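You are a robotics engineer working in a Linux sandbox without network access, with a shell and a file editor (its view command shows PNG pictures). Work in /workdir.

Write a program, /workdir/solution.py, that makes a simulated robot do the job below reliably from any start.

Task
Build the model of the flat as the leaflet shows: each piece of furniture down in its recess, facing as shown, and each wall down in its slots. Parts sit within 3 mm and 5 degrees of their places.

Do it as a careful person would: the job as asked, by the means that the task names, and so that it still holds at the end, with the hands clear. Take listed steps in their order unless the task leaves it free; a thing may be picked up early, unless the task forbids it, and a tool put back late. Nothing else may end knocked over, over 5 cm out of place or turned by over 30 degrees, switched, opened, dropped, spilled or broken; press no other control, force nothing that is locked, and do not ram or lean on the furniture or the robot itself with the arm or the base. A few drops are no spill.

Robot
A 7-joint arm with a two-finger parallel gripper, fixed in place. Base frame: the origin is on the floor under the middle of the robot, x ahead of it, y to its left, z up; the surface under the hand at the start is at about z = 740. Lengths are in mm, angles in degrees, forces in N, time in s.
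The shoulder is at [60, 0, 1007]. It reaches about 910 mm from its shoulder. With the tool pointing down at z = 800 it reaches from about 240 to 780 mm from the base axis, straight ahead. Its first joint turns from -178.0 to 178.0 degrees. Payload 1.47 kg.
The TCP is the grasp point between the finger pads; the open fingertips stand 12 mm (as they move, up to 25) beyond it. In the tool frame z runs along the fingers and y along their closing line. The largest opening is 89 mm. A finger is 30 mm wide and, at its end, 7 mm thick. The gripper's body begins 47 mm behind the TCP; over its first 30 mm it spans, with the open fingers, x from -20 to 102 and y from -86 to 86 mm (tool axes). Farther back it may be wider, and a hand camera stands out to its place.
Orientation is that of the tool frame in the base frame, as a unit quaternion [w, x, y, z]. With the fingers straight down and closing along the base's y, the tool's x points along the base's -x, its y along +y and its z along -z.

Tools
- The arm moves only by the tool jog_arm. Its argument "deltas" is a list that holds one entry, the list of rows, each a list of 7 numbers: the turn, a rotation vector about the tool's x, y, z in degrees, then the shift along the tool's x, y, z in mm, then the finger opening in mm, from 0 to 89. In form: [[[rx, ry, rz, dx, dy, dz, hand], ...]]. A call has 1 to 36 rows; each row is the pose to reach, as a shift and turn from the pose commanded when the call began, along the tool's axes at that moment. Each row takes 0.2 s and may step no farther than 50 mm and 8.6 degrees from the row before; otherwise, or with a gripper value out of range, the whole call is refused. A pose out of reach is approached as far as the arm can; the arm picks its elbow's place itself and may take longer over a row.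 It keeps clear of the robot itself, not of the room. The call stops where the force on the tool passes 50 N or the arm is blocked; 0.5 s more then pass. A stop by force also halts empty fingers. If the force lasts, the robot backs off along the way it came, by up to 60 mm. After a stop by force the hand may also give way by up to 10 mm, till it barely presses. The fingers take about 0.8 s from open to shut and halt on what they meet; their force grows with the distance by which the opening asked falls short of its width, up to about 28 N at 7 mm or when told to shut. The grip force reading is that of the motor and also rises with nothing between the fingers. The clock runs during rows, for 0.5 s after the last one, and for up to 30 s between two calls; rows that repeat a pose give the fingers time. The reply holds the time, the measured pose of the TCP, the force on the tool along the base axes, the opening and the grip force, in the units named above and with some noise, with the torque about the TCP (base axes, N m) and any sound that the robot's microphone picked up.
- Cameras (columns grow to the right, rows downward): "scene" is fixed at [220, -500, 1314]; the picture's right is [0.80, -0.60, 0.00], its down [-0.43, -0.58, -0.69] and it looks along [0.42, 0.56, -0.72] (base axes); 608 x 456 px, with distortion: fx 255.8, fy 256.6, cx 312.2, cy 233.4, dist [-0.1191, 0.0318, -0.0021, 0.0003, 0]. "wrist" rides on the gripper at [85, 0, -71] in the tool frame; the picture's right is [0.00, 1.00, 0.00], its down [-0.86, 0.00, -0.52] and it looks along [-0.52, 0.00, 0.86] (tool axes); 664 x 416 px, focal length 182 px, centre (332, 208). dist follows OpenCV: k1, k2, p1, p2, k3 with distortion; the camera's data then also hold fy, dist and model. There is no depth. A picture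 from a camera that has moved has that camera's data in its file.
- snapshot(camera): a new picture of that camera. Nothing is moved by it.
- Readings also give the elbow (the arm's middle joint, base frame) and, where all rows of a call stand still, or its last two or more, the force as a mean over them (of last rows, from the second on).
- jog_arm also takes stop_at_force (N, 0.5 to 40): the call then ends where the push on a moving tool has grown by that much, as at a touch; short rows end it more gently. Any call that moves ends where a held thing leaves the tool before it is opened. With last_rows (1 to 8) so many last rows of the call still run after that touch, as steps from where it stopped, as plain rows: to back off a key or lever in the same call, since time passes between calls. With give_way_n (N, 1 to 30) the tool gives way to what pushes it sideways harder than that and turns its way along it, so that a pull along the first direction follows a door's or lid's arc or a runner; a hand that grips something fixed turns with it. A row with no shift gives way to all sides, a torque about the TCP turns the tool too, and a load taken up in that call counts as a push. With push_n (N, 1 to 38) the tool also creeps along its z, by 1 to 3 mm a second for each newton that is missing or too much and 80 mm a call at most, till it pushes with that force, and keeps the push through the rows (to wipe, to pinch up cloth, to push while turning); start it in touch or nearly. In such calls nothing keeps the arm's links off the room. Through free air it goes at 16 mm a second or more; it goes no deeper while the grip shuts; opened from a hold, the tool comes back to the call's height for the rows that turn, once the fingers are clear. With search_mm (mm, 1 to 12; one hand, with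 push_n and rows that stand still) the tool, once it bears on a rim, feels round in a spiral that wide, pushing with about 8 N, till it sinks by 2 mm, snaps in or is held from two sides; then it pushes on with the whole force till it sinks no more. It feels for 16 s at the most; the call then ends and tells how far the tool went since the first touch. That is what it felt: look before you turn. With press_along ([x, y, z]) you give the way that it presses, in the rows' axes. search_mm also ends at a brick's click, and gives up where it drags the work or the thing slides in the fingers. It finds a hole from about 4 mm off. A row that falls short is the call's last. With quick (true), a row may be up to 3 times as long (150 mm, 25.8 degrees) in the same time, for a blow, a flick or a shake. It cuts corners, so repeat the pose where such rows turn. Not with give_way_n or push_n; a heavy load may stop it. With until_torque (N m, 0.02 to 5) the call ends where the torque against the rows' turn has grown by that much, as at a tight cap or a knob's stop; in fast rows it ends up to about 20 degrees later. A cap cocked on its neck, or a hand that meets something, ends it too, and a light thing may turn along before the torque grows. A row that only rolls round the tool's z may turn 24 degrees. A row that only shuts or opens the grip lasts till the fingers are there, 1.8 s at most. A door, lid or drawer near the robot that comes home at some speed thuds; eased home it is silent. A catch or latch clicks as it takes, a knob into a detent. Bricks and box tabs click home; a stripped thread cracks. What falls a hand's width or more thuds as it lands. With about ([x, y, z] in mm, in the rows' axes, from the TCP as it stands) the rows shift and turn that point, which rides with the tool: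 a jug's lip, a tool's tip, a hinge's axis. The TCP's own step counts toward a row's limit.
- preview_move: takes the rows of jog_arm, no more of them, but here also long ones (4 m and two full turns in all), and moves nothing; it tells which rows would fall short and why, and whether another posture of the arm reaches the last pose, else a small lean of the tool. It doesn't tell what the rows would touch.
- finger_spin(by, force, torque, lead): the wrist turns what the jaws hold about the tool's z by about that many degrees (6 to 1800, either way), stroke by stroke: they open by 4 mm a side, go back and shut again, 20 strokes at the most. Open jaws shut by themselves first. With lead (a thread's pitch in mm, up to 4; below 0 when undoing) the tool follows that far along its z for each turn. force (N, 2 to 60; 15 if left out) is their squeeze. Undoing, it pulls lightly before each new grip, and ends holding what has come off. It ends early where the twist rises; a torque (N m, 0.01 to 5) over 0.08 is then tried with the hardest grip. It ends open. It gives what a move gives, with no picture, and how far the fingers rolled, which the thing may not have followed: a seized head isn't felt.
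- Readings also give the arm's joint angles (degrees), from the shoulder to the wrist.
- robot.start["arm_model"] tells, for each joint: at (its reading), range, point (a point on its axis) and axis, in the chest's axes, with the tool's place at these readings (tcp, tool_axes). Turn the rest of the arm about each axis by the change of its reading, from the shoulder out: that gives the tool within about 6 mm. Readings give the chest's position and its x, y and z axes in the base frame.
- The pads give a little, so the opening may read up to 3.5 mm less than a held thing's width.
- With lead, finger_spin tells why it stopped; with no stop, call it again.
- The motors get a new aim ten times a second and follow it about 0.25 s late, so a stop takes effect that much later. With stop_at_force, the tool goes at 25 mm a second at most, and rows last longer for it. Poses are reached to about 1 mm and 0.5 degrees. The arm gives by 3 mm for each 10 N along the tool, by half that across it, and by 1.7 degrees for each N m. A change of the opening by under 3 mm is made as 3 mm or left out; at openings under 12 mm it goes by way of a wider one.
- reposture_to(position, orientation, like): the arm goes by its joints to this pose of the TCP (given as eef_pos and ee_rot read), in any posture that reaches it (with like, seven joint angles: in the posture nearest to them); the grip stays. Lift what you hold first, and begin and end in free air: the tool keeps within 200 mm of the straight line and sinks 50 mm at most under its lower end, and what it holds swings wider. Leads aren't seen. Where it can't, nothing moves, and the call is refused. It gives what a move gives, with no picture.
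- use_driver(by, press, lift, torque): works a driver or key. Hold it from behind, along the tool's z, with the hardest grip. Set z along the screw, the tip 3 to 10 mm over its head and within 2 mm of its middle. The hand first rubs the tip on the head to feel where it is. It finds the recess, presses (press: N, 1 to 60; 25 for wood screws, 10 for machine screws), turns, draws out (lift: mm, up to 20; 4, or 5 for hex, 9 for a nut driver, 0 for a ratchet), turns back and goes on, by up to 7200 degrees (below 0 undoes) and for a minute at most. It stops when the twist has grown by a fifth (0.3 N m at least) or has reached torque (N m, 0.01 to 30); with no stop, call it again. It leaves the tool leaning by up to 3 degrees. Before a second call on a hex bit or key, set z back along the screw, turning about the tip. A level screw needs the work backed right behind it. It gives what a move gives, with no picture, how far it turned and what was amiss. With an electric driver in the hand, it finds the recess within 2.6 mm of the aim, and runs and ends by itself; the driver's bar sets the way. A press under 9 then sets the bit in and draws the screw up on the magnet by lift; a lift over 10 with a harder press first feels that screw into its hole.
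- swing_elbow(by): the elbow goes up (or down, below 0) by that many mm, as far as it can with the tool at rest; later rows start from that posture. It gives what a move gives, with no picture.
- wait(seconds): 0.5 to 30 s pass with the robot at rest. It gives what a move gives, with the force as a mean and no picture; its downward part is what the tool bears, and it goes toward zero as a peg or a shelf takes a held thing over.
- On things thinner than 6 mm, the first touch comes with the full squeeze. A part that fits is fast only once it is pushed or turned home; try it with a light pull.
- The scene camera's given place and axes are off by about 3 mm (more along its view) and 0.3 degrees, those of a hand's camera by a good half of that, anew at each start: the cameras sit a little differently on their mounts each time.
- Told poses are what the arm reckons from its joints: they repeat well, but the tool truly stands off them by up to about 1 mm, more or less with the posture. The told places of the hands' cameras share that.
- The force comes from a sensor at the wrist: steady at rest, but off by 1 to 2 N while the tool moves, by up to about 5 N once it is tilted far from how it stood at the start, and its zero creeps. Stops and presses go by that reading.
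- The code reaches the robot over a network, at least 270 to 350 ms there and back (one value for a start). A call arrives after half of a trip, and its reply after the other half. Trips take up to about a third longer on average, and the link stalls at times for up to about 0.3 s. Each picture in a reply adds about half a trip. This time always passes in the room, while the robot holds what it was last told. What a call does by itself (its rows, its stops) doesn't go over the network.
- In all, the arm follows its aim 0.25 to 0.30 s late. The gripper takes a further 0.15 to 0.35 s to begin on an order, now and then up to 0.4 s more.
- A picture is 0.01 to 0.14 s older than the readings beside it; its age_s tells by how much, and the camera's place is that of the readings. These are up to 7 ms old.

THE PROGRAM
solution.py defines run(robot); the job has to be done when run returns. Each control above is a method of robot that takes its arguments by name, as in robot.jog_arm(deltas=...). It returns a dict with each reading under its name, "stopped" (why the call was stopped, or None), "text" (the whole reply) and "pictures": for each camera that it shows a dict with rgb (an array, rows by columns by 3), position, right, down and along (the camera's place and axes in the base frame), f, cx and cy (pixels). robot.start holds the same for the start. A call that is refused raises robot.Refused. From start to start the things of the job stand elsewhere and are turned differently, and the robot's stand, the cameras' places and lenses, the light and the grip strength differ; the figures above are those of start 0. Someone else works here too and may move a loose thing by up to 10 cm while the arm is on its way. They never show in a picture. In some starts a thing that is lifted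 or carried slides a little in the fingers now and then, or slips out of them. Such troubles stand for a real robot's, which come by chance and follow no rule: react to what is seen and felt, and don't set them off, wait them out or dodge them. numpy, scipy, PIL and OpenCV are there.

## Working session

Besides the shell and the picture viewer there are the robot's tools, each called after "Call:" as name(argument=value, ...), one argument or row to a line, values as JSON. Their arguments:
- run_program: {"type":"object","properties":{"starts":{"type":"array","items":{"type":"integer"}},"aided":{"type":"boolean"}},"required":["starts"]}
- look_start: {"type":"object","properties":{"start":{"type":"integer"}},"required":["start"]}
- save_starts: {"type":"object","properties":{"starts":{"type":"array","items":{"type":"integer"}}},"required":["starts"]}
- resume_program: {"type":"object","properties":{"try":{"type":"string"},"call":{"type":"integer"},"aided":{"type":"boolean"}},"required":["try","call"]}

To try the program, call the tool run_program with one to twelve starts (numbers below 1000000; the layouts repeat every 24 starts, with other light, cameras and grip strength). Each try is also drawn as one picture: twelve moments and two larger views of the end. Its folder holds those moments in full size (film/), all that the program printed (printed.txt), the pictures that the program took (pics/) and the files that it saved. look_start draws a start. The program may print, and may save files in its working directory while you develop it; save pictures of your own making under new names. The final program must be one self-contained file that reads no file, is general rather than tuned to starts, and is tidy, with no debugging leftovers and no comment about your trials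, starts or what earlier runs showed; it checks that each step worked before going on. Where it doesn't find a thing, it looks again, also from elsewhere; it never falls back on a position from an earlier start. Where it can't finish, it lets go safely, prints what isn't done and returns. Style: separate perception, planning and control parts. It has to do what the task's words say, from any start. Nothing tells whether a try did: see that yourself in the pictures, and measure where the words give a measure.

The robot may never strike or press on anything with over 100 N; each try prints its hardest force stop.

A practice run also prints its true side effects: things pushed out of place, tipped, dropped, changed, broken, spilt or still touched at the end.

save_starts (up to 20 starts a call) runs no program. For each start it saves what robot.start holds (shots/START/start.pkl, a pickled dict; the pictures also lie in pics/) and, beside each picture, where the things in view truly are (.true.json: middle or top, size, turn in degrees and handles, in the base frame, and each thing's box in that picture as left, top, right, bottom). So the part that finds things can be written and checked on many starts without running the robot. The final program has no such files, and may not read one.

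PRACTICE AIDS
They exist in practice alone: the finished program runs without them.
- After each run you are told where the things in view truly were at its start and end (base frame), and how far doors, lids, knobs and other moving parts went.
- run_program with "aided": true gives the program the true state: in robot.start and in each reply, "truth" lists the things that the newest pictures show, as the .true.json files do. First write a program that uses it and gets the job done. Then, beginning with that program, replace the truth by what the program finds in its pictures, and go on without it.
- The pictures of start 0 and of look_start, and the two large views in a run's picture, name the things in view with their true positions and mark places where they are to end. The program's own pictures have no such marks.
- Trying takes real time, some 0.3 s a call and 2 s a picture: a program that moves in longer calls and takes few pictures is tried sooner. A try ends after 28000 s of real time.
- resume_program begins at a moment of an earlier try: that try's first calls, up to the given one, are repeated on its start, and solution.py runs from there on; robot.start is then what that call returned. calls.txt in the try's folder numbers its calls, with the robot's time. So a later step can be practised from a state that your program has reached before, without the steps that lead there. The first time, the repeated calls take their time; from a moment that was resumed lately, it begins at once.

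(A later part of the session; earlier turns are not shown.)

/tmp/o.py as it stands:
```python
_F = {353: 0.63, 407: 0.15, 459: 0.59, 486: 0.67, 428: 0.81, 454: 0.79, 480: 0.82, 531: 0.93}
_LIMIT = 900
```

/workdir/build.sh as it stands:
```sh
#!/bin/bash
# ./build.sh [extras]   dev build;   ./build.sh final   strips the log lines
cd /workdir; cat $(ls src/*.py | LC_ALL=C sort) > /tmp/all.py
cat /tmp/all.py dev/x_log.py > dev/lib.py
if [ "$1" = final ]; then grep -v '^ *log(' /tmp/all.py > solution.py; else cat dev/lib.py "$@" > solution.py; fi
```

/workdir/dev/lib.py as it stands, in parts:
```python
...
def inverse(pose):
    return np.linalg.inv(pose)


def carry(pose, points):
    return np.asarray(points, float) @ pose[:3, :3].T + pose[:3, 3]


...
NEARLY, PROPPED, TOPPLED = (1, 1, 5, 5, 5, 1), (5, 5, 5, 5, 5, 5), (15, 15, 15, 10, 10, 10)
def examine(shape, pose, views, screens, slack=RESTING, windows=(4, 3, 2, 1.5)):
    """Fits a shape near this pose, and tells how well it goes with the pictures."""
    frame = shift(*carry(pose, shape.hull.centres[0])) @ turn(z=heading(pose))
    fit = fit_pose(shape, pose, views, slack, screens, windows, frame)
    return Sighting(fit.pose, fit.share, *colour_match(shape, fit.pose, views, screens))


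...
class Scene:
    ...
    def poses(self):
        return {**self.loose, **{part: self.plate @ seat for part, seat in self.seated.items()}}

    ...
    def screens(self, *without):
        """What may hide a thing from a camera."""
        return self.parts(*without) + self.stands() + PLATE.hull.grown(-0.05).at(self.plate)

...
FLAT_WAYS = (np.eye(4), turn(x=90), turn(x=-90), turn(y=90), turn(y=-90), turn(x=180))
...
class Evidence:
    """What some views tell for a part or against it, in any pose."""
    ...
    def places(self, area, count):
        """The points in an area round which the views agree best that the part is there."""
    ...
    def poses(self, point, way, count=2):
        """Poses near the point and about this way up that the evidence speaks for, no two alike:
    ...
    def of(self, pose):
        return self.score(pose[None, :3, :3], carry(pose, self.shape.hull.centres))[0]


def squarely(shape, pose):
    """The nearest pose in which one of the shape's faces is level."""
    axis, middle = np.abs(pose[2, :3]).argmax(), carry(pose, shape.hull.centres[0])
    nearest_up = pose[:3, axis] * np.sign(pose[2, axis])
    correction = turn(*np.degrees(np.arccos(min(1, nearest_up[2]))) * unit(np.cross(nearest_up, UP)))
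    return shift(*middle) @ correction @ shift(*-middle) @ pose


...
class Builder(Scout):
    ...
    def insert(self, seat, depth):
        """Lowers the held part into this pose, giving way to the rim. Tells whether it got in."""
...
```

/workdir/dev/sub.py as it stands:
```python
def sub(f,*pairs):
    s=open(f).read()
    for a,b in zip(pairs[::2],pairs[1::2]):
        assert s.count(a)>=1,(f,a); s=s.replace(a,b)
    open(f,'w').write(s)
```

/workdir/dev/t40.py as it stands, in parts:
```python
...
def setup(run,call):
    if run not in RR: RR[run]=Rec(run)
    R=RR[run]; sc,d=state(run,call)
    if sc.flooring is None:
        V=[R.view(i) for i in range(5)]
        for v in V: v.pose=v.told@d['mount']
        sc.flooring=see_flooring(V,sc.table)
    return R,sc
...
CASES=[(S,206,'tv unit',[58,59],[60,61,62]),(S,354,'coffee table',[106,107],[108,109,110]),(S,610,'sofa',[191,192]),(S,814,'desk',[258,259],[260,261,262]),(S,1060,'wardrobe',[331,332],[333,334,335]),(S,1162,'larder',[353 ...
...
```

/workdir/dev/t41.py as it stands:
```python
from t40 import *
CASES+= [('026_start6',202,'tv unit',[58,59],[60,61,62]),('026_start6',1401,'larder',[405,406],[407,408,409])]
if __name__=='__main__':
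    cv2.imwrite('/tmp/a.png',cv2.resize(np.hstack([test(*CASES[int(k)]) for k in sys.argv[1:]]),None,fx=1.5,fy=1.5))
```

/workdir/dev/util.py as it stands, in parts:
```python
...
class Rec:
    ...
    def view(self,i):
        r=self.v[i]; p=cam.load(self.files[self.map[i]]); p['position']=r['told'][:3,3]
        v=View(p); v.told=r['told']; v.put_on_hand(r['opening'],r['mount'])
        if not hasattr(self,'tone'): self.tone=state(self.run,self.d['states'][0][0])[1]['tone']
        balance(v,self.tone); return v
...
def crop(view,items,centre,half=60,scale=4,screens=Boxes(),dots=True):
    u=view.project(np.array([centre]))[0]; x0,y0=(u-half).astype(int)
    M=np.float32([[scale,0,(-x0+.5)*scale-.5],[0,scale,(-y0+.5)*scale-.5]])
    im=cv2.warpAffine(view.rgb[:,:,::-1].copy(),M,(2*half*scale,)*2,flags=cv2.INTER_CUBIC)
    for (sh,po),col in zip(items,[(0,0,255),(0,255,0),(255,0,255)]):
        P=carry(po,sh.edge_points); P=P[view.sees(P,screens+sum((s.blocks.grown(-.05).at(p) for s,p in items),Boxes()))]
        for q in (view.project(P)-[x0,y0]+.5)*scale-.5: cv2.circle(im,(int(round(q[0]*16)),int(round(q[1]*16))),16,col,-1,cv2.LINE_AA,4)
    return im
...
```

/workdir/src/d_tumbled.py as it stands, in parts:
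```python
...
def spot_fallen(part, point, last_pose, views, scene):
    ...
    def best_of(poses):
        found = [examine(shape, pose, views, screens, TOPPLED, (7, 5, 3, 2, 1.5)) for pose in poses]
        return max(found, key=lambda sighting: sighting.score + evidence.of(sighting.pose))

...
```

```bash
cd /workdir && cat src/e_planning.py
```

```text
# ======================================================================================
# Planning: reach and routes
# ======================================================================================

SHOULDER = np.array([60.0, 0.0, 1007.0])
UPPER_ARM, FOREARM, HAND = np.array([52.5, 0, 293]), np.array([-77.5, 0, 342.5]), np.array([-76, 0, 247])


def tool_pose(position, bearing, tilt=0.0):
    """The hand pointing down with its camera toward `bearing`, then tilted so that the
    fingers point that way too."""
    return shift(*position) @ turn(z=bearing) @ turn(x=180) @ turn(y=tilt)


def tool_at(joints):
    a, b, c, d, e, f, g = joints
    return (shift(*SHOULDER) @ turn(z=a) @ turn(y=b) @ turn(z=c) @ shift(*UPPER_ARM) @ turn(y=d)
            @ shift(*FOREARM) @ turn(z=e) @ turn(y=f) @ shift(*HAND) @ turn(z=g + 180))


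def posture(tool, spare=6.0):
    """The joint angles for this pose with the elbow up, or None where it is out of reach."""
    upper, fore = np.linalg.norm(UPPER_ARM), np.linalg.norm(FOREARM)
    along = tool[:3, 2]
    flange = tool[:3, 3] - HAND[2] * along - SHOULDER
    forward = flange
    for _ in range(4):
        wrist = flange + HAND[0] * unit(forward - (forward @ along) * along)
        span, azimuth = np.linalg.norm(wrist), np.arctan2(wrist[1], wrist[0])
        at_shoulder, at_elbow = np.arccos(np.clip(
            [(upper ** 2 + span ** 2 - fore ** 2) / (2 * upper * span),
             (upper ** 2 + fore ** 2 - span ** 2) / (2 * upper * fore)], -1, 1))
        shoulder = np.arccos(wrist[2] / span) - at_shoulder - np.arcsin(UPPER_ARM[0] / upper)
        elbow = np.pi - at_elbow + np.arcsin(UPPER_ARM[0] / upper) - np.arcsin(FOREARM[0] / fore)
        forward = np.r_[np.sin(shoulder + elbow) * np.array([np.cos(azimuth), np.sin(azimuth)]),
                        np.cos(shoulder + elbow)]
    azimuth, shoulder, elbow = np.degrees([azimuth, shoulder, elbow])
    hand = (turn(y=-shoulder - elbow) @ turn(z=-azimuth) @ tool)[:3, :3]
    swivel, bend, roll = np.degrees([np.arctan2(hand[1, 2], hand[0, 2]), np.arccos(np.clip(hand[2, 2], -1, 1)),
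                                     np.arctan2(hand[2, 1], -hand[2, 0])])
    if span > upper + fore - spare or np.hypot(*wrist[:2]) < 90 or elbow > 172 or bend < 12 or abs(swivel) > 110:
        return None
    return np.array([azimuth, shoulder, 0.0, elbow, swivel, bend, wrap(roll + 180)])


def strain(joints):
    """A cost for postures near the arm's limits."""
    return max(0, abs(joints[6]) - 155) / 8 + max(0, 50 - joints[3]) / 15 + max(0, 25 - joints[5]) / 10


def line(start, goal, step=45.0, swing=8.0):
    """Poses from start to goal, straight and evenly spaced."""
    distance, angle = apart(start, goal)
    count = max(1, int(np.ceil(max(distance / step, angle / swing))))
    return [between(start, goal, (k + 1) / count) for k in range(count)]


def keeps_clear(poses, body, obstacles, margin):
    """Whether the body keeps the margin all the way, or near the ends what those allow."""
    first, last = (body.at(pose).gap(obstacles, margin) - 0.5 for pose in (poses[0], poses[-1]))
    for pose in poses[1:-1]:
        need = min(margin, *(gap + 0.2 * sum(apart(pose, end)) * (margin > 10)
                             for gap, end in [(first, poses[0]), (last, poses[-1])]))
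        if body.at(pose).gap(obstacles, margin + 1) < need:
            return False
    return True


def slide_is_clear(start, goal, body, obstacles):
    poses = [start] + line(start, goal, 12, 4)
    return (keeps_clear(poses, body, obstacles, 6)
            and all(posture(pose, 2) is not None for pose in poses[3::3]))


def swing_is_clear(first, last, body, obstacles):
    """The same for a move by the joints, from one posture to another."""
    count = int(np.abs(last - first) @ [3, 3, 1, 2, 1, 1, 1] / 10) + 3
    return keeps_clear([tool_at(joints) for joints in np.linspace(first, last, count)], body, obstacles, 22)


def perch(pose, height):
    """The pose lifted to a height, and drawn toward the arm as far as reach asks."""
    pose = raised(pose, max(0, height - pose[2, 3]))
    inward = unit((SHOULDER - pose[:3, 3]) * [1, 1, 0])
    for distance in range(0, 200, 20):
        drawn = shift(*(distance * inward)) @ pose
        if posture(drawn) is not None:
            return drawn
    return None


def route(start, joints, goal, body, obstacles):
    """Legs from start to goal, each (straight, pose); the others go by the joints."""
    distance, angle = apart(start, goal)
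    if distance < 130 and angle < 25 and slide_is_clear(start, goal, body, obstacles):
        return [(True, goal)]
    low = min(start[2, 3], goal[2, 3])
    for via_hub, height in itertools.product((False, True), low + np.array([0, 40, 80, 120, 160, 210, 270])):
        first, last = perch(start, height), perch(goal, height)
        if first is None or last is None:
            continue
        moved = [apart(a, b)[0] > 1 for a, b in [(start, first), (last, goal)]]
        stops = [posture(first) if moved[0] else joints, posture(last)]
        if via_hub:
            azimuth, roll = np.mean(stops, axis=0)[[0, 6]]
            stops.insert(1, np.array([azimuth, -22, 0, 125, 0, 77, roll]))
        if (all(swing_is_clear(a, b, body, obstacles) for a, b in zip(stops, stops[1:]))
                and slide_is_clear(start, first, body, obstacles) and slide_is_clear(last, goal, body, obstacles)):
            return ([(True, first)] * moved[0] + [(False, tool_at(stops[1]))] * via_hub + [(False, last)]
                    + [(True, goal)] * moved[1])
    return None


# ======================================================================================
# Planning: places to look from
# ======================================================================================

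def lookouts(points, distance, scene, wish, joints, *without):
    """Hand poses from which the points are seen, the best first.

    `wish` gives a cost for the direction from their middle to the camera.
    """
    point, options = points.mean(0), []
    for bearing, tilt, off, farther in itertools.product(
            range(0, 360, 15), range(-20, 51, 10), (19, 5), (1, 1.25, 1.6)):
        ahead = CAMERA[:3, 3] + distance * farther * turn(y=-off)[:3, 2]
        tool = tool_pose(point, bearing, tilt) @ shift(*-ahead)
        toward = unit(carry(tool, CAMERA[:3, 3]) - point)
        options.append((wish(toward) + 3 * (farther - 1) + abs(tilt) / 60 + (off < 19) / 4, tool))
    ranked = []
    for cost, tool in sorted(options, key=lambda option: option[0]):
        if len(ranked) > 150 or cost == np.inf:
            break
        angles = posture(tool, 10)
        if angles is not None:
            ranked.append((cost + strain(angles) + abs(angles[6] - joints[6]) / 400, tool))
    obstacles, screens, hand = scene.obstacles() + scene.unsure(), scene.screens(*without), hand_boxes(WIDEST)
    for _, tool in sorted(ranked, key=lambda option: option[0]):
        if (hand.at(tool).gap(obstacles, 30) > 22
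                and not screens.hide(points, carry(tool, CAMERA[:3, 3])).any()):
            yield tool


def from_above(toward):
    return 4 * (1 - toward[2])


def from_side(direction, slant):
    """The wish to look from this level direction, slanting by this much from the vertical."""
    best = np.sin(np.radians(slant)) * unit(direction) + np.cos(np.radians(slant)) * UP
    return lambda toward: 4 * np.linalg.norm(toward - best)


def either_side(direction, slant):
    near, far = from_side(direction, slant), from_side(-direction, slant)
    return lambda toward: min(near(toward), far(toward) + 0.5)


def squarely_from(direction):
    """The wish to see an upright face well, or not at all."""
    wish = from_side(direction, 50)
    return lambda toward: wish(toward) if toward @ direction > 0.42 else np.inf


# ======================================================================================
# Planning: grasps and goals
# ======================================================================================

@dataclass
class Move:
    """How to take a part and where to put it.

    `grip` is the tool's pose in the part's frame. A far part is taken with the hand askew, in
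    the pose `approach`, and turns into the grip as the fingers shut. The hand comes from the
    direction `way`, which is straight up unless the part leans. The pads end up `width` apart,
    and need `span` to pass the part.
    """
    part: Part
    grip: np.ndarray
    approach: np.ndarray
    way: np.ndarray
    width: float
    span: float
    cost: float
    opening: float = WIDEST
    goal: np.ndarray = None
    seat: np.ndarray = None

    @property
    def skew(self):
        return apart(self.grip, self.approach)[1]

    @property
    def rescues_wall(self):
        return self.part.is_wall and self.seat is None

    def hover(self, pose, opening):
        """The tool's pose over the part, from which it comes down."""
        tool = pose @ self.approach
        top = (carry(pose, self.part.shape.hull.corners()) @ self.way).max()
        return shift(*self.way * (top + 10 - (finger_boxes(opening).at(tool).corners() @ self.way).min())) @ tool


GRIP_LIMIT = 82.0
# A lean of the hand is a tilt about the closing line, a roll across it and a turn about the vertical.
UPRIGHT_LEANS = [(tilt, 0, 0) for tilt in (0, 10, -10, 20, -20)]
STEEP_LEANS = [(tilt, 0, 0) for tilt in (0, 15, -15, -25, 30, 40, 50, 65)]
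FAR_LEANS = list(itertools.product((0, 20, 35, 50), (0, -8, 8, -15, 15), (0, -25, 25)))
WALL_LEANS = list(itertools.product((0, -20, 20, -45, 45), (0, -12, 12, -24, 24, -35, 35), [0]))


def grip_frames(part, pose, from_any_side):
    """For each line along which the pads may close on the part and each side that the hand may
    come from: a frame with y along that line and z to that side, and the part's size in it."""
    up, shape = pose[2, :3], part.shape
    yaws = np.arange(0, 360, 30) + np.degrees(np.arctan2(up[1], up[0])) if part.is_round else range(0, 360, 90)
    sides = [way[2, :3] for way in FLAT_WAYS if way[2, :3] @ up > -0.5] if from_any_side else [up]
    for closing, up in itertools.product([turn(z=yaw)[:3, 0] for yaw in yaws] + [UP, -UP], sides):
        if abs(closing @ up) < 0.75:
            frame, along = np.eye(4), unit(np.cross(closing, up))
            frame[:3, :3] = np.c_[along, closing, np.cross(along, closing)]
            corners = shape.hull.corners() @ frame[:3, :3]
            low, high = corners.min(0), corners.max(0)
            size = high - low
            if part.is_round and closing[2] == 0:
                size[1] = shape.size[1]
            yield frame @ shift(*(low + high)[:2] / 2, low[2]), size


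def squared(in_hand, part):
    """A part's pose in the hand, once the pads have set its faces square to themselves."""
    across = in_hand[1, :3]
    across = across * [1, 1, 0] if part.is_round and abs(across[2]) < 0.7 else np.eye(3)[np.abs(across).argmax()] * across
    correction = turn(*np.degrees(np.cross(in_hand[:3, :3] @ unit(across), [0, 1, 0])))
    pivot = np.array([0, 0, 10.0])
    return shift(*pivot) @ correction @ shift(*-pivot) @ in_hand


PAD = np.array(list(itertools.product(spread(-15, 15, 3), [0], spread(-33, 0, 3))))


def pad_contact(shape, tip):
    """How pads with their tips at this pose meet the part: how far apart they are then, how far
    off its middle, on what area both bear, and round which point."""
    points, axis, solid = carry(tip, PAD), np.abs(tip[:3, 1]).argmax(), shape.spans[:len(shape.blocks)]
    under = np.delete((points[:, None] > solid[..., 0]) & (points[:, None] < solid[..., 1]), axis, 2).all(2)
    low, high = np.where(under, solid[:, axis, 0], 1e3).min(1), np.where(under, solid[:, axis, 1], -1e3).max(1)
    both = under.any(1) & (low < low.min() + 0.6) & (high > high.max() - 0.6)
    across = ((low.min() + high.max()) / 2 - shape.hull.centres[0, axis]) * np.sign(tip[axis, 1])
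    return high.max() - low.min(), across, 9.0 * both.sum(), points[both].sum(0) / max(1, both.sum())


def grip_places(part, base, size, tilt, roll, sunk):
    """Where along a grip frame and how high the fingertips may be: `sunk` above the underside at least."""
    length, width, tall = size
    lowest = sunk + 3 + np.abs(np.sin(np.radians([tilt, roll]))) @ [15, width / 2 + 16]
    heights = {max(lowest, tall - depth) for depth in ((30, 20) if part.is_wall else (45, 32, 18))}
    if sunk or roll and not part.is_wall:
        steps = [step for step in (12, 24, 40, 60, 80, 100) if step <= length / 2 - (30 if part.is_wall else 12)]
    else:
        steps = np.linspace(0, length / 2, 9)[1:]
    balance = carry(inverse(base), part.shape.weight_point)[0] if part.is_wall else 0
    return itertools.product([balance] + [side * step for step in steps for side in (-1, 1)], heights)


def grips(part, pose, leans, sunk):
    """The ways to take a part, the cheapest first. One that is to be `sunk` is taken at its widest."""
    shape, found = part.shape, []
    for (base, size), (tilt, roll, yaw) in itertools.product(grip_frames(part, pose, leans is WALL_LEANS), leans):
        way = (pose @ base)[:3, 2]
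        for offset, height in grip_places(part, base, size, tilt, roll, sunk) if size[1] <= GRIP_LIMIT else []:
            tip = base @ tool_pose((offset, 0, height), 0, tilt)
            width, across, area, middle = pad_contact(shape, tip)
            span, grip = size[1] + 2 * abs(across), tip @ shift(0, across, -tip_reach(width))
            if (area < (170 if sunk else 100) or span > GRIP_LIMIT or sunk and span > width + 1
                    or hand_boxes(width + 6).at(grip).gap(shape.blocks, 2) < 1.5):
                continue
            cost = (abs(tilt) / 12 + abs(roll) / 4 + abs(yaw) / 10 + 6 * (1 - way[2]) + 250 / area
                    + 2.5 * (width > size[0] + 1) + (span - width) / 6
                    + np.linalg.norm(((middle - shape.weight_point) @ base[:3, :3])[:2]) / 15)
            pads = base @ shift(*carry(inverse(base), middle))
            approach = pads @ turn(z=yaw) @ turn(x=roll) @ inverse(pads) @ grip
            found.append(Move(part, grip, approach, way, width, span, cost))
    return sorted(found, key=lambda move: move.cost)


def first_look(move, pose, height):
    """Where the hand looks at a part from before it comes down. A wall's end has to show."""
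    tool = move.hover(pose, move.opening)
    if move.part.is_wall:
        tool, end = raised(tool, max(15, height - tool[2, 3])), move.part.shape.high[0]
        along = pose[:3, 0] * np.sign(pose[:3, 0] @ tool[:3, 0])
        camera = (carry(tool, CAMERA[:3, 3]) - pose[:3, 3]) @ along
        places = [shift(*along * way) @ tool for way in (max(0, end + 10 - camera), 30 - end - camera)]
        tool = next((place for place in places if posture(place) is not None), tool)
    return perch(tool, height)


def approach_cost(stops, openings, obstacles, least):
    """The cost of going straight from stop to stop, and the best of the openings for it."""
    if any(posture(stop) is None for stop in stops):
        return np.inf, None
    best, angles = (np.inf, None), posture(stops[-1])
    poses = stops[:1] + [pose for a, b in zip(stops, stops[1:]) for pose in line(a, b, 20)]
    for rank, opening in enumerate(openings):
        hand = hand_boxes(opening)
        gap = min(hand.at(pose).gap(obstacles, 8) for pose in poses)
        if gap >= least:
            best = min(best, (strain(angles) + 0.3 * rank + (8 - gap) / 4, opening))
        if gap >= 8:
            break
    return best


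def plan_move(part, scene, goals, leans, sunk=0.0, without=()):
    """The cheapest way to take a loose part to one of the goals, each (cost, pose)."""
    pose, best = scene.loose[part], None
    things, floors = scene.parts(part, *without) + scene.stands().grown(4), scene.floors()
    room = min(4, part.shape.hull.at(pose).gap(things, 10) - 6)
    for move in grips(part, pose, leans, sunk):
        limit = np.inf if best is None else best.cost
        if move.cost >= limit:
            break
        tool, closed = pose @ move.approach, hand_boxes(move.width)
        if posture(tool) is None or closed.at(tool).gap(floors, 3) < 2:
            continue
        openings = sorted({min(WIDEST, move.span + (0.4 if part.is_wall else 0.8) * move.skew + more) for more in (18, 12, 8)}, reverse=True)
        openings = [opening for opening in openings if hand_boxes(opening).at(tool).gap(floors, 3) > 1]
        if not openings or move.skew > 1 and not part.is_wall and (
                openings[-1] == WIDEST or part.shape.hull.at(tool @ inverse(move.grip)).gap(things, 5) < room):
            continue
        stops = [move.hover(pose, move.width), tool]
        stops = [raised(stops[0], 90)] + stops if part.is_wall else stops
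        cost, opening = approach_cost(stops, openings, things + floors.grown([0, 0, -6]), 2)
        cost += sum(5 * max(0, 1 - sum(apart(tool, mishap)) / 60) for mishap in scene.mishaps)
        for goal_cost, goal in goals:
            if move.cost + cost + goal_cost >= limit:
                break
            end = goal @ move.grip
            if end[2, 2] > (0.05 if part.is_wall else -0.4) or closed.at(end).gap(floors, 3) < 2:
                continue
            last, _ = approach_cost([raised(end, 115 if part.is_wall else 45), end],
                                    [min(WIDEST, move.width + 7)], things, 1.5)
            if move.cost + cost + goal_cost + last < limit:
                limit = move.cost + cost + goal_cost + last
                best = replace(move, cost=limit, opening=opening, goal=goal)
    return best


def plan_install(part, scene, without=()):
    goals = [(0.0, scene.plate @ seat) for seat in part.seats()]
    move = plan_move(part, scene, goals, UPRIGHT_LEANS, part.depth, without)
    return move and replace(move, seat=inverse(scene.plate) @ move.goal)


def way_in(part, seat, scene):
    """How far to the side a part comes down to keep off its neighbours, and from what height."""
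    others = scene.parts(part).at(inverse(scene.plate))
    body = part.shape.hull.at(raised(seat, part.depth + 3))
    side = min(itertools.product((0, -2, 2, -4, 4), repeat=2),
               key=lambda xy: 0.1 * np.hypot(*xy) - body.at(shift(*xy)).gap(others, 5))
    height = next(up for up in range(30, 300, 10) if body.at(shift(*side, up)).gap(others, 30) > 22)
    return np.array(side, float), height


def free_spots(things, scene, near, count=8):
    """Places on the table with room round them, within easy reach and near a pose; each with a cost."""
    probe, spots = Boxes.spanning((-1, 1, -1, 1, 0, 150)), []
    x0, x1, y0, y1 = np.add(TABLE_AREA, [50, -50, 50, -50])
    for x, y in itertools.product(spread(x0, x1, 25), spread(y0, y1, 25)):
        spot = scene.table @ shift(x, y, TABLE_TOP)
        reach = np.hypot(*(spot[:3, 3] - SHOULDER)[:2])
        room = probe.at(spot).gap(things, 90) if 300 < reach < 710 else 0
        if room > 28:
            cost = apart(spot, near)[0] / 200 + max(0, reach - 560) / 40 + max(0, y0 + 50 - y) / 25
            spots.append((cost + (90 - room) / 15, cost, spot))
    chosen = []
    for _, cost, spot in sorted(spots, key=lambda option: option[0]):
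        if len(chosen) < count and all(apart(spot, other)[0] > 60 for _, other in chosen):
            chosen.append((cost, spot))
    return chosen


def free_poses(part, scene, rests):
    """Poses on the table in which the part rests clear of everything, each with a cost."""
    things, poses = scene.screens(part), []
    for (cost, spot), yaw, rest in itertools.product(
            free_spots(things, scene, scene.loose[part]), range(0, 360, 30), rests):
        pose = spot @ turn(z=yaw) @ rest
        room = part.shape.hull.at(pose).gap(things, 50)
        if room > 12 and carry(inverse(scene.table) @ pose, part.shape.hull.corners())[:, 1].min() > TABLE_AREA[2] + 15:
            poses.append((cost + (50 - room) / 12, pose))
    return sorted(poses, key=lambda option: option[0])


def turns_left(shape, pose):
    """How many quarter turns in the hand it takes to stand the shape upright."""
    axis = np.abs(pose[2, :3]).argmax()
    if axis == 2:
        return 0 if pose[2, 2] > 0 else 2
    return 1 if shape.size[1 - axis] <= GRIP_LIMIT else 2


def plan_set_aside(part, scene, without=()):
    """A move to a free place on the table. A part that has fallen over gets nearer to upright if it can."""
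    turns = turns_left(part.shape, scene.loose[part])
    for wanted in sorted({max(0, turns - 1), turns}):
        rests = [resting(part.shape, way) for way in FLAT_WAYS if turns_left(part.shape, way) == wanted]
        if part.is_round:
            rests = [rest @ turn(z=yaw) for rest in rests for yaw in range(0, 360, 90)]
        goals = free_poses(part, scene, rests)
        for leans in (STEEP_LEANS, FAR_LEANS):
            move = plan_move(part, scene, goals, leans, without=without)
            if move:
                return move
    return None


def plan_rack(part, scene):
    """A move that puts a fallen wall into a free row of the rack: upright, or else on its end."""
    taken = [scene.racked[other][1, 3] for other in scene.in_rack() if other is not part]
    rows = [y for _, y in RACK_ROWS if all(abs(y - other) > 10 for other in taken)]
    things = scene.parts(part) + LEAFLET_BULK.at(scene.leaflet)
    for ways in ([np.eye(4)], [turn(y=90), turn(y=-90)]):
        goals = [(abs(x) / 30, scene.rack @ shift(x, y) @ turn(z=yaw) @ resting(part.shape, way))
                 for x, y, yaw, way in itertools.product((0, -25, 25, -50, 50), rows, (0, 180), ways)]
        goals = [(cost, goal) for cost, goal in goals if part.shape.hull.at(goal).gap(things, 15) > 12]
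        move = plan_move(part, scene, goals, WALL_LEANS)
        if move:
            return move
    return None


def plan_next(part, scene, ready):
    """The next move toward seating a part, once nothing else lies about on the model: to its seat
    if it is `ready`, else to a better place, else a move that takes a neighbour out of the way."""
    def own_move(without=()):
        move = plan_install(part, scene, without) if ready else None
        return move or (None if part.is_wall else plan_set_aside(part, scene, without))

    strays = [other for other in scene.astray() if other is not part or part.is_wall]
    move = next(filter(None, ((plan_rack if other.is_wall else plan_set_aside)(other, scene)
                              for other in strays)), None) or own_move()
    neighbours = sorted((other for other in scene.loose if other is not part and not other.is_wall),
                        key=lambda other: apart(scene.loose[other], scene.loose[part])[0])
    for count in range(1, min(4, len(neighbours)) + 1):
        if move is None and own_move(neighbours[:count]):
            move = next(filter(None, (plan_set_aside(other, scene) for other in neighbours[count - 1::-1])), None)
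    return move
```

```bash
cd /workdir && ./build.sh dev/x_rec.py /tmp/res.py /tmp/o.py dev/x_dropw.py; time python3 dev/t41.py 2
```

```text
sofa
   places [((0.57), 386.0, 239.0, 787.0), ((0.16), 262.0, 356.0, 782.0)]
   fallen 0.4980544747081712 0.4263594344378928 0.5985849542222387 31
   fallen 0.5214007782101168 0.4270360519429446 0.5999275200441989 31Traceback (most recent call last):
  File "/workdir/dev/t41.py", line 4, in <module>
    cv2.imwrite('/tmp/a.png',cv2.resize(np.hstack([test(*CASES[int(k)]) for k in sys.argv[1:]]),None,fx=1.5,fy=1.5))
                                                   ~~~~^^^^^^^^^^^^^^^^
  File "/workdir/dev/t40.py", line 18, in test
    b=spot_fallen(p,pts[0],sc.lost[p],V,sc); c=carry(b.pose,p.shape.hull.centres[0])
                                                     ^^^^^^
AttributeError: 'NoneType' object has no attribute 'pose'

real	0m11.181s
user	0m11.722s
sys	0m0.349s
```

```bash
cd /workdir && cat > dev/t45.py <<'E'
from t41 import *
run,call,name,idx=CASES[2][:4]
R,sc=setup(run,call); p=BY[name]; V=[R.view(i) for i in idx]
x,y,_=carry(inverse(sc.table),sc.lost[p][:3,3])
E=Evidence(p,V,sc); pt=E.places((x-220,x+220,y-220,y+220),2)[0]
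out=[]
for way in FLAT_WAYS:
    for pose in E.poses(pt,way):
        for q in (pose,squarely(p.shape,pose)):
            s=examine(p.shape,q,V,sc.screens(p),TOPPLED,(7,5,3,2,1.5))
            out.append((s.score+E.of(s.pose),s))
out.sort(key=lambda o:-o[0])
for t,s in out[:10]: print(round(t,2),round(s.edges,2),round(s.colours,2),round(E.of(s.pose),2),s.pose[2,:3].round(2))
ims=[]
for t,s in out[:4]:
    c=carry(s.pose,p.shape.hull.centres[0])
    ims.append(np.vstack([crop(v,[(p.shape,s.pose)],pt,50,3,sc.screens()) for v in V]))
ims.append(np.vstack([crop(v,[],pt,50,3) for v in V]))
cv2.imwrite('/tmp/a.png',np.hstack(ims))
E
PYTHONPATH=dev python3 dev/t45.py; ls runs/025_start4 | head -20; grep -n "sofa" runs/025_start4/printed.txt | head
```

```text
calls.txt
film
film.png
log.txt
pics
printed.txt
rec.pkl
solution.py
1:Not in place: tv unit, coffee table, sofa, desk, wardrobe, larder, long inner wall, short inner wall, side wall, entrance wall, balcony wall, back wallTraceback (most recent call last):
  File "/workdir/dev/t45.py", line 1, in <module>
    from t41 import *
  File "/workdir/dev/t41.py", line 1, in <module>
    from t40 import *
  File "/workdir/dev/t40.py", line 1, in <module>
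    from util import *
  File "/workdir/dev/util.py", line 2, in <module>
    from lib import *
  File "/workdir/dev/lib.py", line 11, in <module>
    import cv2
ModuleNotFoundError: No module named 'cv2'
```

View /tmp/a.png

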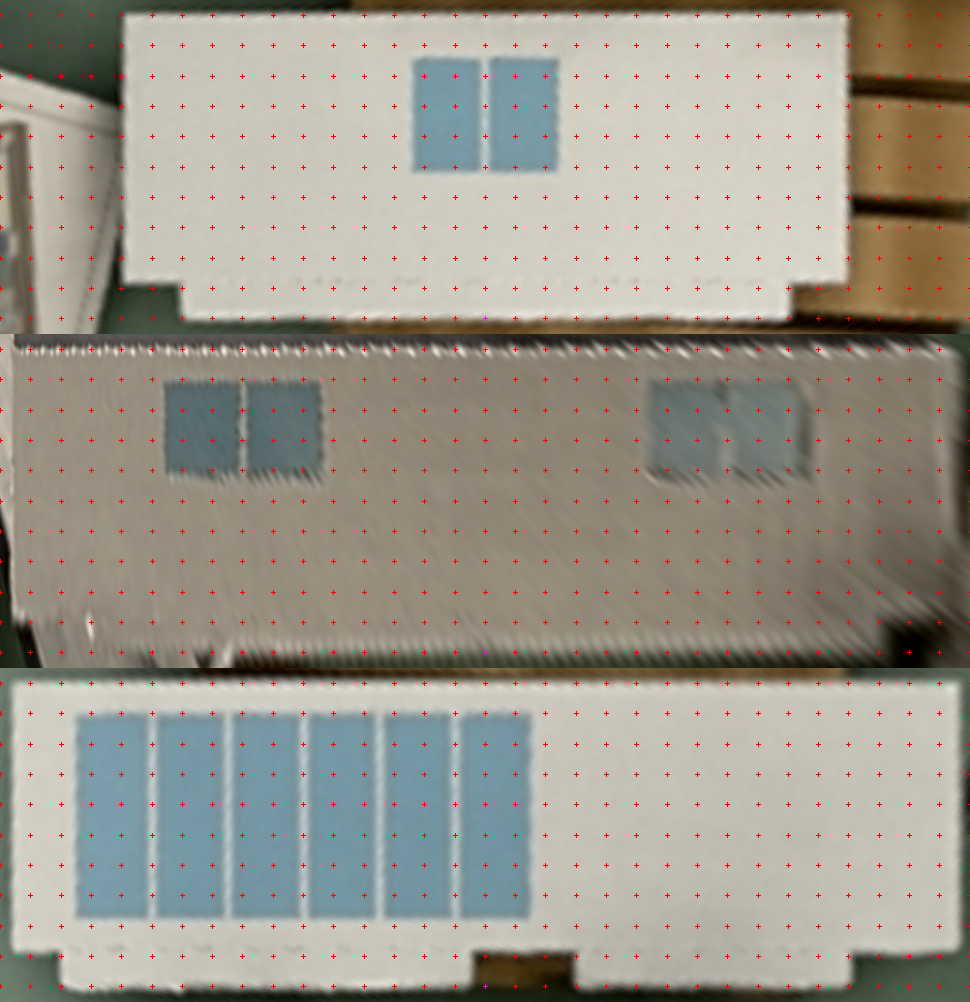

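```bash
cd /workdir && python3 dev/t45.py
```

```text
   places [((0.57), 386.0, 239.0, 787.0), ((0.16), 262.0, 356.0, 782.0)]
1.09 0.52 0.43 0.62 [0.53 0.02 0.85]
1.09 0.53 0.43 0.61 [0.52 0.02 0.85]
1.07 0.46 0.42 0.63 [0.45 0.02 0.89]
1.05 0.73 0.44 0.46 [ 0.57 -0.02 -0.82]
1.04 0.71 0.43 0.47 [-0.55 -0.04  0.84]
1.03 0.48 0.4 0.59 [0.37 0.02 0.93]
0.98 0.65 0.42 0.45 [-0.55  0.83  0.02]
0.95 0.53 0.39 0.49 [-0.24 -0.02  0.97]
0.92 0.49 0.41 0.47 [0.49 0.78 0.38]
0.9 0.41 0.38 0.51 [0.04 0.02 1.  ]
```

View /tmp/a.png

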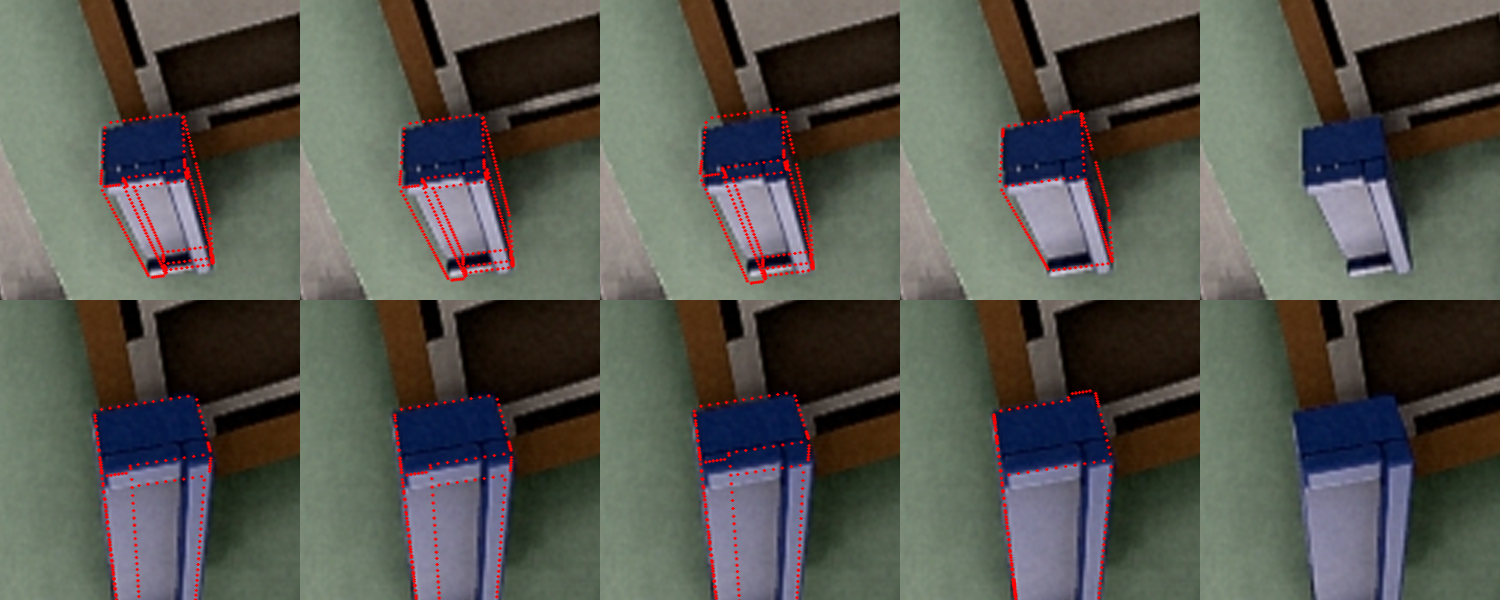

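```bash
cd /workdir && cat src/d_finding.py | sed -n 1,220p
```

```text
# ======================================================================================
# Perception: finding things by their colours
# ======================================================================================

# A tone is log(red / green), log(blue / green) and log(brightness), counted from the table's.
PALETTE = {
    "table": ((0.0, 0.0, 0.0), (0.08, 0.08, 0.8)),
    "shadow": ((-0.15, -0.14, -1.0), (0.11, 0.11, 1.0)),
    "white": ((0.4, 0.23, 1.6), (0.1, 0.1, 0.45)),
    "pale": ((0.4, 0.22, 1.0), (0.1, 0.1, 0.45)),
    "grey": ((0.44, 0.38, -0.1), (0.1, 0.12, 0.5)),
    "slate": ((0.38, 0.29, -1.0), (0.13, 0.13, 0.5)),
    "black": ((0.42, 0.28, -2.2), (0.2, 0.2, 0.9)),
    "blue": ((0.05, 0.6, 0.9), (0.13, 0.11, 0.5)),
    "pane": ((0.0, 0.38, 0.8), (0.11, 0.1, 0.6)),
    "teal": ((-0.6, 0.46, -0.4), (0.25, 0.1, 0.8)),
    "navy": ((-0.2, 1.6, -1.5), (0.3, 0.4, 0.7)),
    "green": ((-1.0, -0.3, -1.2), (0.4, 0.17, 0.7)),
    "yellow": ((0.62, -1.45, -0.3), (0.22, 0.6, 0.8)),
    "oak": ((0.85, -0.7, 0.0), (0.15, 0.4, 0.8)),
    "walnut": ((1.0, -0.8, -1.6), (0.18, 0.45, 1.2)),
    "brown": ((1.17, -0.53, -1.1), (0.18, 0.28, 0.6)),
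    "orange": ((1.9, -1.05, -0.6), (0.25, 0.3, 0.6)),
}
CELL = 3.0


def tones_of(light):
    logs = np.log(light + 0.004)
    return np.stack([logs[..., 0] - logs[..., 1], logs[..., 2] - logs[..., 1], logs.mean(-1)], -1)


def table_tone(view, plate):
    """The table's tone, taken from all round the plate."""
    x, y = np.meshgrid(spread(-230, 230, 6), spread(-200, 200, 6))
    around = (np.abs(x) > PLATE_SIZE[0] / 2 + 10) | (np.abs(y) > PLATE_SIZE[1] / 2 + 10)
    points = carry(plate, np.c_[x[around], y[around], np.full(around.sum(), -PLATE_SIZE[2])])
    points = points[view.sees(points, PLATE.hull.at(plate))]
    return np.median(tones_of(read_pixels(view.light, view.project(points))), axis=0)


def balance(view, reference):
    """Gives the view its tones. Returns the table's tone in it, or the old one without table."""
    tones = tones_of(view.light)
    table = tones[::3, ::3][np.abs(tones[::3, ::3, :2] - reference[:2]).max(2) < 0.12]
    own = np.median(table, axis=0) if len(table) > 600 else reference
    view.tones = tones - own.astype(np.float32)
    return np.r_[reference[:2], own[2]]


def likeness(tones, colour, shaded=False):
    """How well these tones go with the colour, from 0 to 1. Shade dims by much or little."""
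    mean, width = np.array(PALETTE[colour], np.float32)
    if shaded:
        mean[2], width[2] = mean[2] - 1.2, 1.3
    miss = (tones - mean) / width
    if colour in ("slate", "black"):
        miss[..., 2] = np.maximum(miss[..., 2], 0)
    return 1 / (1 + (miss ** 2).sum(-1) ** 2 / 50)


def colour_match(shape, pose, views, screens):
    """How well the shape's faces have their colours, and how many pixels tell."""
    points = carry(pose, shape.face_points)
    normals = shape.face_normals @ pose[:3, :3].T
    screens = screens + shape.blocks.grown(-0.05).at(pose)
    total = pixels = 0.0
    for view in views:
        rays = view.eye - points
        area = (rays * normals).sum(1) / np.linalg.norm(rays, axis=1) ** 3 * (3 * view.focal[0]) ** 2
        seen = area > 0
        seen[seen] = view.sees(points[seen], screens)
        if not seen.any():
            continue
        tones, area = read_pixels(view.tones, view.project(points[seen])), area[seen]
        colours, shaded = shape.face_colours[seen], normals[seen, 2] < 0.5
        for colour, side in set(zip(colours, shaded)):
            these = (colours == colour) & (shaded == side)
            total += likeness(tones[these], colour, side) @ area[these]
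        pixels += area.sum()
    return total / max(pixels, 1e-6), pixels


class Ground:
    """What several views show on level planes over a piece of the table."""

    def __init__(self, views, frame, area, screens):
        self.views, self.frame, self.screens, self.planes, self.maps = views, frame, screens, {}, {}
        self.xs, self.ys = np.arange(*area[:2], CELL), np.arange(*area[2:], CELL)

    def _plane(self, height):
        if height not in self.planes:
            x, y = np.meshgrid(self.xs, self.ys)
            points = carry(self.frame, np.stack([x, y, np.full_like(x, height)], -1))
            coarse = cv2.resize(points, None, fx=0.25, fy=0.25, interpolation=cv2.INTER_AREA)
            self.planes = {height: []}
            for view in self.views:
                rays = view.eye - coarse
                weight = rays[..., 2] ** 2 / np.linalg.norm(rays / 100, axis=2) ** 5 / 1e4
                weight *= view.sees(coarse.reshape(-1, 3), self.screens).reshape(weight.shape)
                weight = cv2.erode(cv2.resize(weight.astype(np.float32), x.shape[::-1]), np.ones((3, 3)))
                tones = read_pixels(view.tones, view.project(points))
                self.planes[height].append((tones, 1 - likeness(tones, "table"), weight))
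        return self.planes[height]

    def map(self, colour, height):
        """How much of this colour the views see at each place of a plane."""
        if (colour, height) not in self.maps:
            plane = self._plane(height)
            total = sum(likeness(tones, colour) * covered * weight for tones, covered, weight in plane)
            self.maps[colour, height] = total / (sum(weight for _, _, weight in plane) + 1e-3)
        return self.maps[colour, height]

    def pose(self, row, column, height, yaw):
        return self.frame @ shift(self.xs[column], self.ys[row], height) @ turn(z=yaw)


def top_layers(shape):
    """The upright shape from above: for each height and colour a mask, at 1 mm a pixel.

    The rim round the chief layer counts against it.
    """
    bare = shape.face_normals[:, 2] > 0.5
    bare[bare] = ~shape.blocks.grown(-0.05).hide(shape.face_points[bare], 1e5 * UP)
    points, colours = shape.face_points[bare], shape.face_colours[bare]
    half = int(CELL * np.ceil((np.hypot(*points[:, :2].T).max() + 10) / CELL))
    layers, heights = {}, np.round(points[:, 2] / 4) * 4
    for height, colour in sorted(set(zip(heights, colours))):
        mask = np.zeros((2 * half + 1,) * 2, np.float32)
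        x, y = np.round(points[(heights == height) & (colours == colour), :2] + half).astype(int).T
        mask[y, x] = 1
        layers[height, colour] = cv2.dilate(mask, np.ones((3, 3)))
    whole = sum(layers.values())
    inner, outer = (cv2.dilate(whole, cv2.getStructuringElement(cv2.MORPH_ELLIPSE, (size, size))) > 0
                    for size in (5, 15))
    chief = max(layers, key=lambda key: layers[key].sum())
    layers = {key: mask / whole.sum() for key, mask in layers.items()}
    layers[chief] -= 0.6 * (outer & ~inner) / np.float32((outer & ~inner).sum())
    return layers, half


def search(shape, ground, floor, solids, count):
    """The likeliest poses, clear of the solids, of a shape that stands on a floor."""
    layers, half = top_layers(shape)
    maps = {key: ground.map(key[1], floor + key[0]) for key in layers}
    size, yaws = int(2 * half / CELL) + 1, spread(0, 360, min(15, 300 / half))
    best = np.full((len(ground.ys), len(ground.xs)), -1.0, np.float32)
    best_yaw = np.zeros_like(best)
    for yaw in yaws:
        warp = cv2.getRotationMatrix2D((half, half), -yaw, 1 / CELL)
        warp[:, 2] += half / CELL - half
        match = sum(cv2.filter2D(maps[key], -1, CELL ** 2 * cv2.warpAffine(
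            cv2.blur(mask, (3, 3)), warp, (size, size)), borderType=cv2.BORDER_REPLICATE)
            for key, mask in layers.items())
        best_yaw[match > best] = yaw
        best = np.maximum(best, match)
    poses, (x, y) = [], np.meshgrid(ground.xs, ground.ys)
    best[(x < TABLE_AREA[0] + 8) | (x > TABLE_AREA[1] - 8) | (y < TABLE_AREA[2] + 8)] = -1
    for _ in range(5 * count):
        row, column = np.unravel_index(best.argmax(), best.shape)
        if best[row, column] < 0.1 or len(poses) == count:
            break
        local = np.stack([x - x[row, column], y - y[row, column]], -1) @ turn(z=best_yaw[row, column])[:2, :2]
        best[(np.abs(local) < shape.size[:2] / 2 + 8).all(2)] = -1
        pose = ground.pose(row, column, floor, best_yaw[row, column])
        if shape.hull.at(pose).gap(solids, 1) > -5:
            poses.append(pose)
    return poses


@dataclass
class Sighting:
    """Where a part seems to be, how well its edges and colours agree, and how much shows."""
    pose: np.ndarray
    edges: float
    colours: float
    pixels: float

    @property
    def score(self):
        return (self.edges + self.colours) / 2

    @property
    def merit(self):
        """A score that neither edges nor colours alone can earn."""
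        return self.edges * self.colours


# How freely a thing may turn about and shift along its level axes and the vertical.
STANDING, RESTING = (0.01, 0.01, 5, 5, 5, 0.01), (0.01, 0.01, 5, 5, 5, 0.3)
NEARLY, PROPPED, TOPPLED = (1, 1, 5, 5, 5, 1), (5, 5, 5, 5, 5, 5), (15, 15, 15, 10, 10, 10)


def examine(shape, pose, views, screens, slack=RESTING, windows=(4, 3, 2, 1.5)):
    """Fits a shape near this pose, and tells how well it goes with the pictures."""
    frame = shift(*carry(pose, shape.hull.centres[0])) @ turn(z=heading(pose))
    fit = fit_pose(shape, pose, views, slack, screens, windows, frame)
    return Sighting(fit.pose, fit.share, *colour_match(shape, fit.pose, views, screens))


def find_leaflet(views, plate):
    """The pose of the leaflet's foot, from where its paper ends and the table begins."""
    x, z = spread(-205, 205, 16), spread(5, 130, 16)
    foot, sides = np.c_[x, 0 * x, 0 * x], np.r_[np.c_[0 * z + 210, 0 * z, z], np.c_[0 * z - 210, 0 * z, z]]
    outward = np.sign(sides) * [7, 0, 0]
    paper = carry(LEAFLET_LEAN, np.r_[foot + 7 * UP, sides - outward])
    table = np.r_[foot - [0, 7, 0], carry(LEAFLET_LEAN, sides + outward)]
    points, signs = np.r_[paper, table], np.repeat([-1, 1], len(paper))
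    places = np.array(list(itertools.product(np.arange(-300, 301, 8), np.arange(150, 400, 6), [-PLATE_SIZE[2]])))
    greens = [likeness(view.tones, "table") * ~view.covered(view.hand) for view in views]
    best = (-np.inf, None)
    for yaw in np.arange(-30, 31, 2):
        trial = carry(plate, places[:, None] + carry(turn(z=yaw), points))
        match = sum(read_pixels(np.pad(green, 1), view.project(trial) + 1) @ signs
                    for view, green in zip(views, greens))
        if match.max() > best[0]:
            best = (match.max(), plate @ shift(*places[match.argmax()]) @ turn(z=yaw))
    return best[1]
```

```bash
cd /workdir && python3 - <<'E'
import sys; sys.path.insert(0,'dev')
from sub import sub
sub('src/d_tumbled.py',"key=lambda sighting: sighting.score + evidence.of(sighting.pose))","key=lambda sighting: sighting.score + 0.5 * evidence.of(sighting.pose))")
E
./build.sh dev/x_rec.py /tmp/res.py /tmp/o.py dev/x_dropw.py; (python3 dev/t41.py 0 1 2 3 4 5 > /tmp/o1 2>&1; cp /tmp/a.png /tmp/a1.png) ; (python3 dev/t41.py 6 7 8 9 10 11 > /tmp/o2 2>&1;  cp /tmp/a.png /tmp/a2.png); grep -v "fallen\|places" /tmp/o1 /tmp/o2
```

```text
/tmp/o1:tv unit
/tmp/o1:  => 16 s 0.87 0.92 up [-0.   -0.01  1.  ] [266.9  364.82 791.14]
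/tmp/o1:coffee table
/tmp/o1:  => 11 s 0.77 0.83 up [ 0. -0. -1.] [510.39 217.2  751.42]
/tmp/o1:sofa
/tmp/o1:  => 8 s 0.72 0.44 up [ 0.57 -0.02 -0.82] [402.59 214.85 774.32]
/tmp/o1:desk
/tmp/o1:  => 15 s 0.79 0.91 up [ 1.  0. -0.] [511.93 297.01 758.74]
/tmp/o1:wardrobe
/tmp/o1:  => 16 s 0.78 0.78 up [-0.  1. -0.] [476.   176.52 751.5 ]
/tmp/o1:larder
/tmp/o1:  => 8 s 0.93 0.98 up [-0.1   0.99  0.01] [476.41 446.61 800.68]
/tmp/o2:bed
/tmp/o2:  => 10 s 0.88 0.89 up [-0.71  0.01  0.71] [ 544.   -145.68  770.86]
/tmp/o2:kitchen island
/tmp/o2:  => 20 s 0.91 0.94 up [-0.08  0.    1.  ] [321.54 537.76 784.75]
/tmp/o2:bathtub
/tmp/o2:  => 8 s 0.79 0.63 up [ 0. -0.  1.] [540.12 152.32 754.08]
/tmp/o2:washstand
/tmp/o2:  => 8 s 0.85 0.81 up [-0.02  0.    1.  ] [373.31 330.6  787.33]
/tmp/o2:tv unit
/tmp/o2:  => 18 s 0.7 0.83 up [ 0.   -0.01  1.  ] [300.72 378.14 791.43]
/tmp/o2:larder
/tmp/o2:  => 15 s 0.84 0.91 up [1.   0.   0.01] [452.35 401.69 801.43]
```

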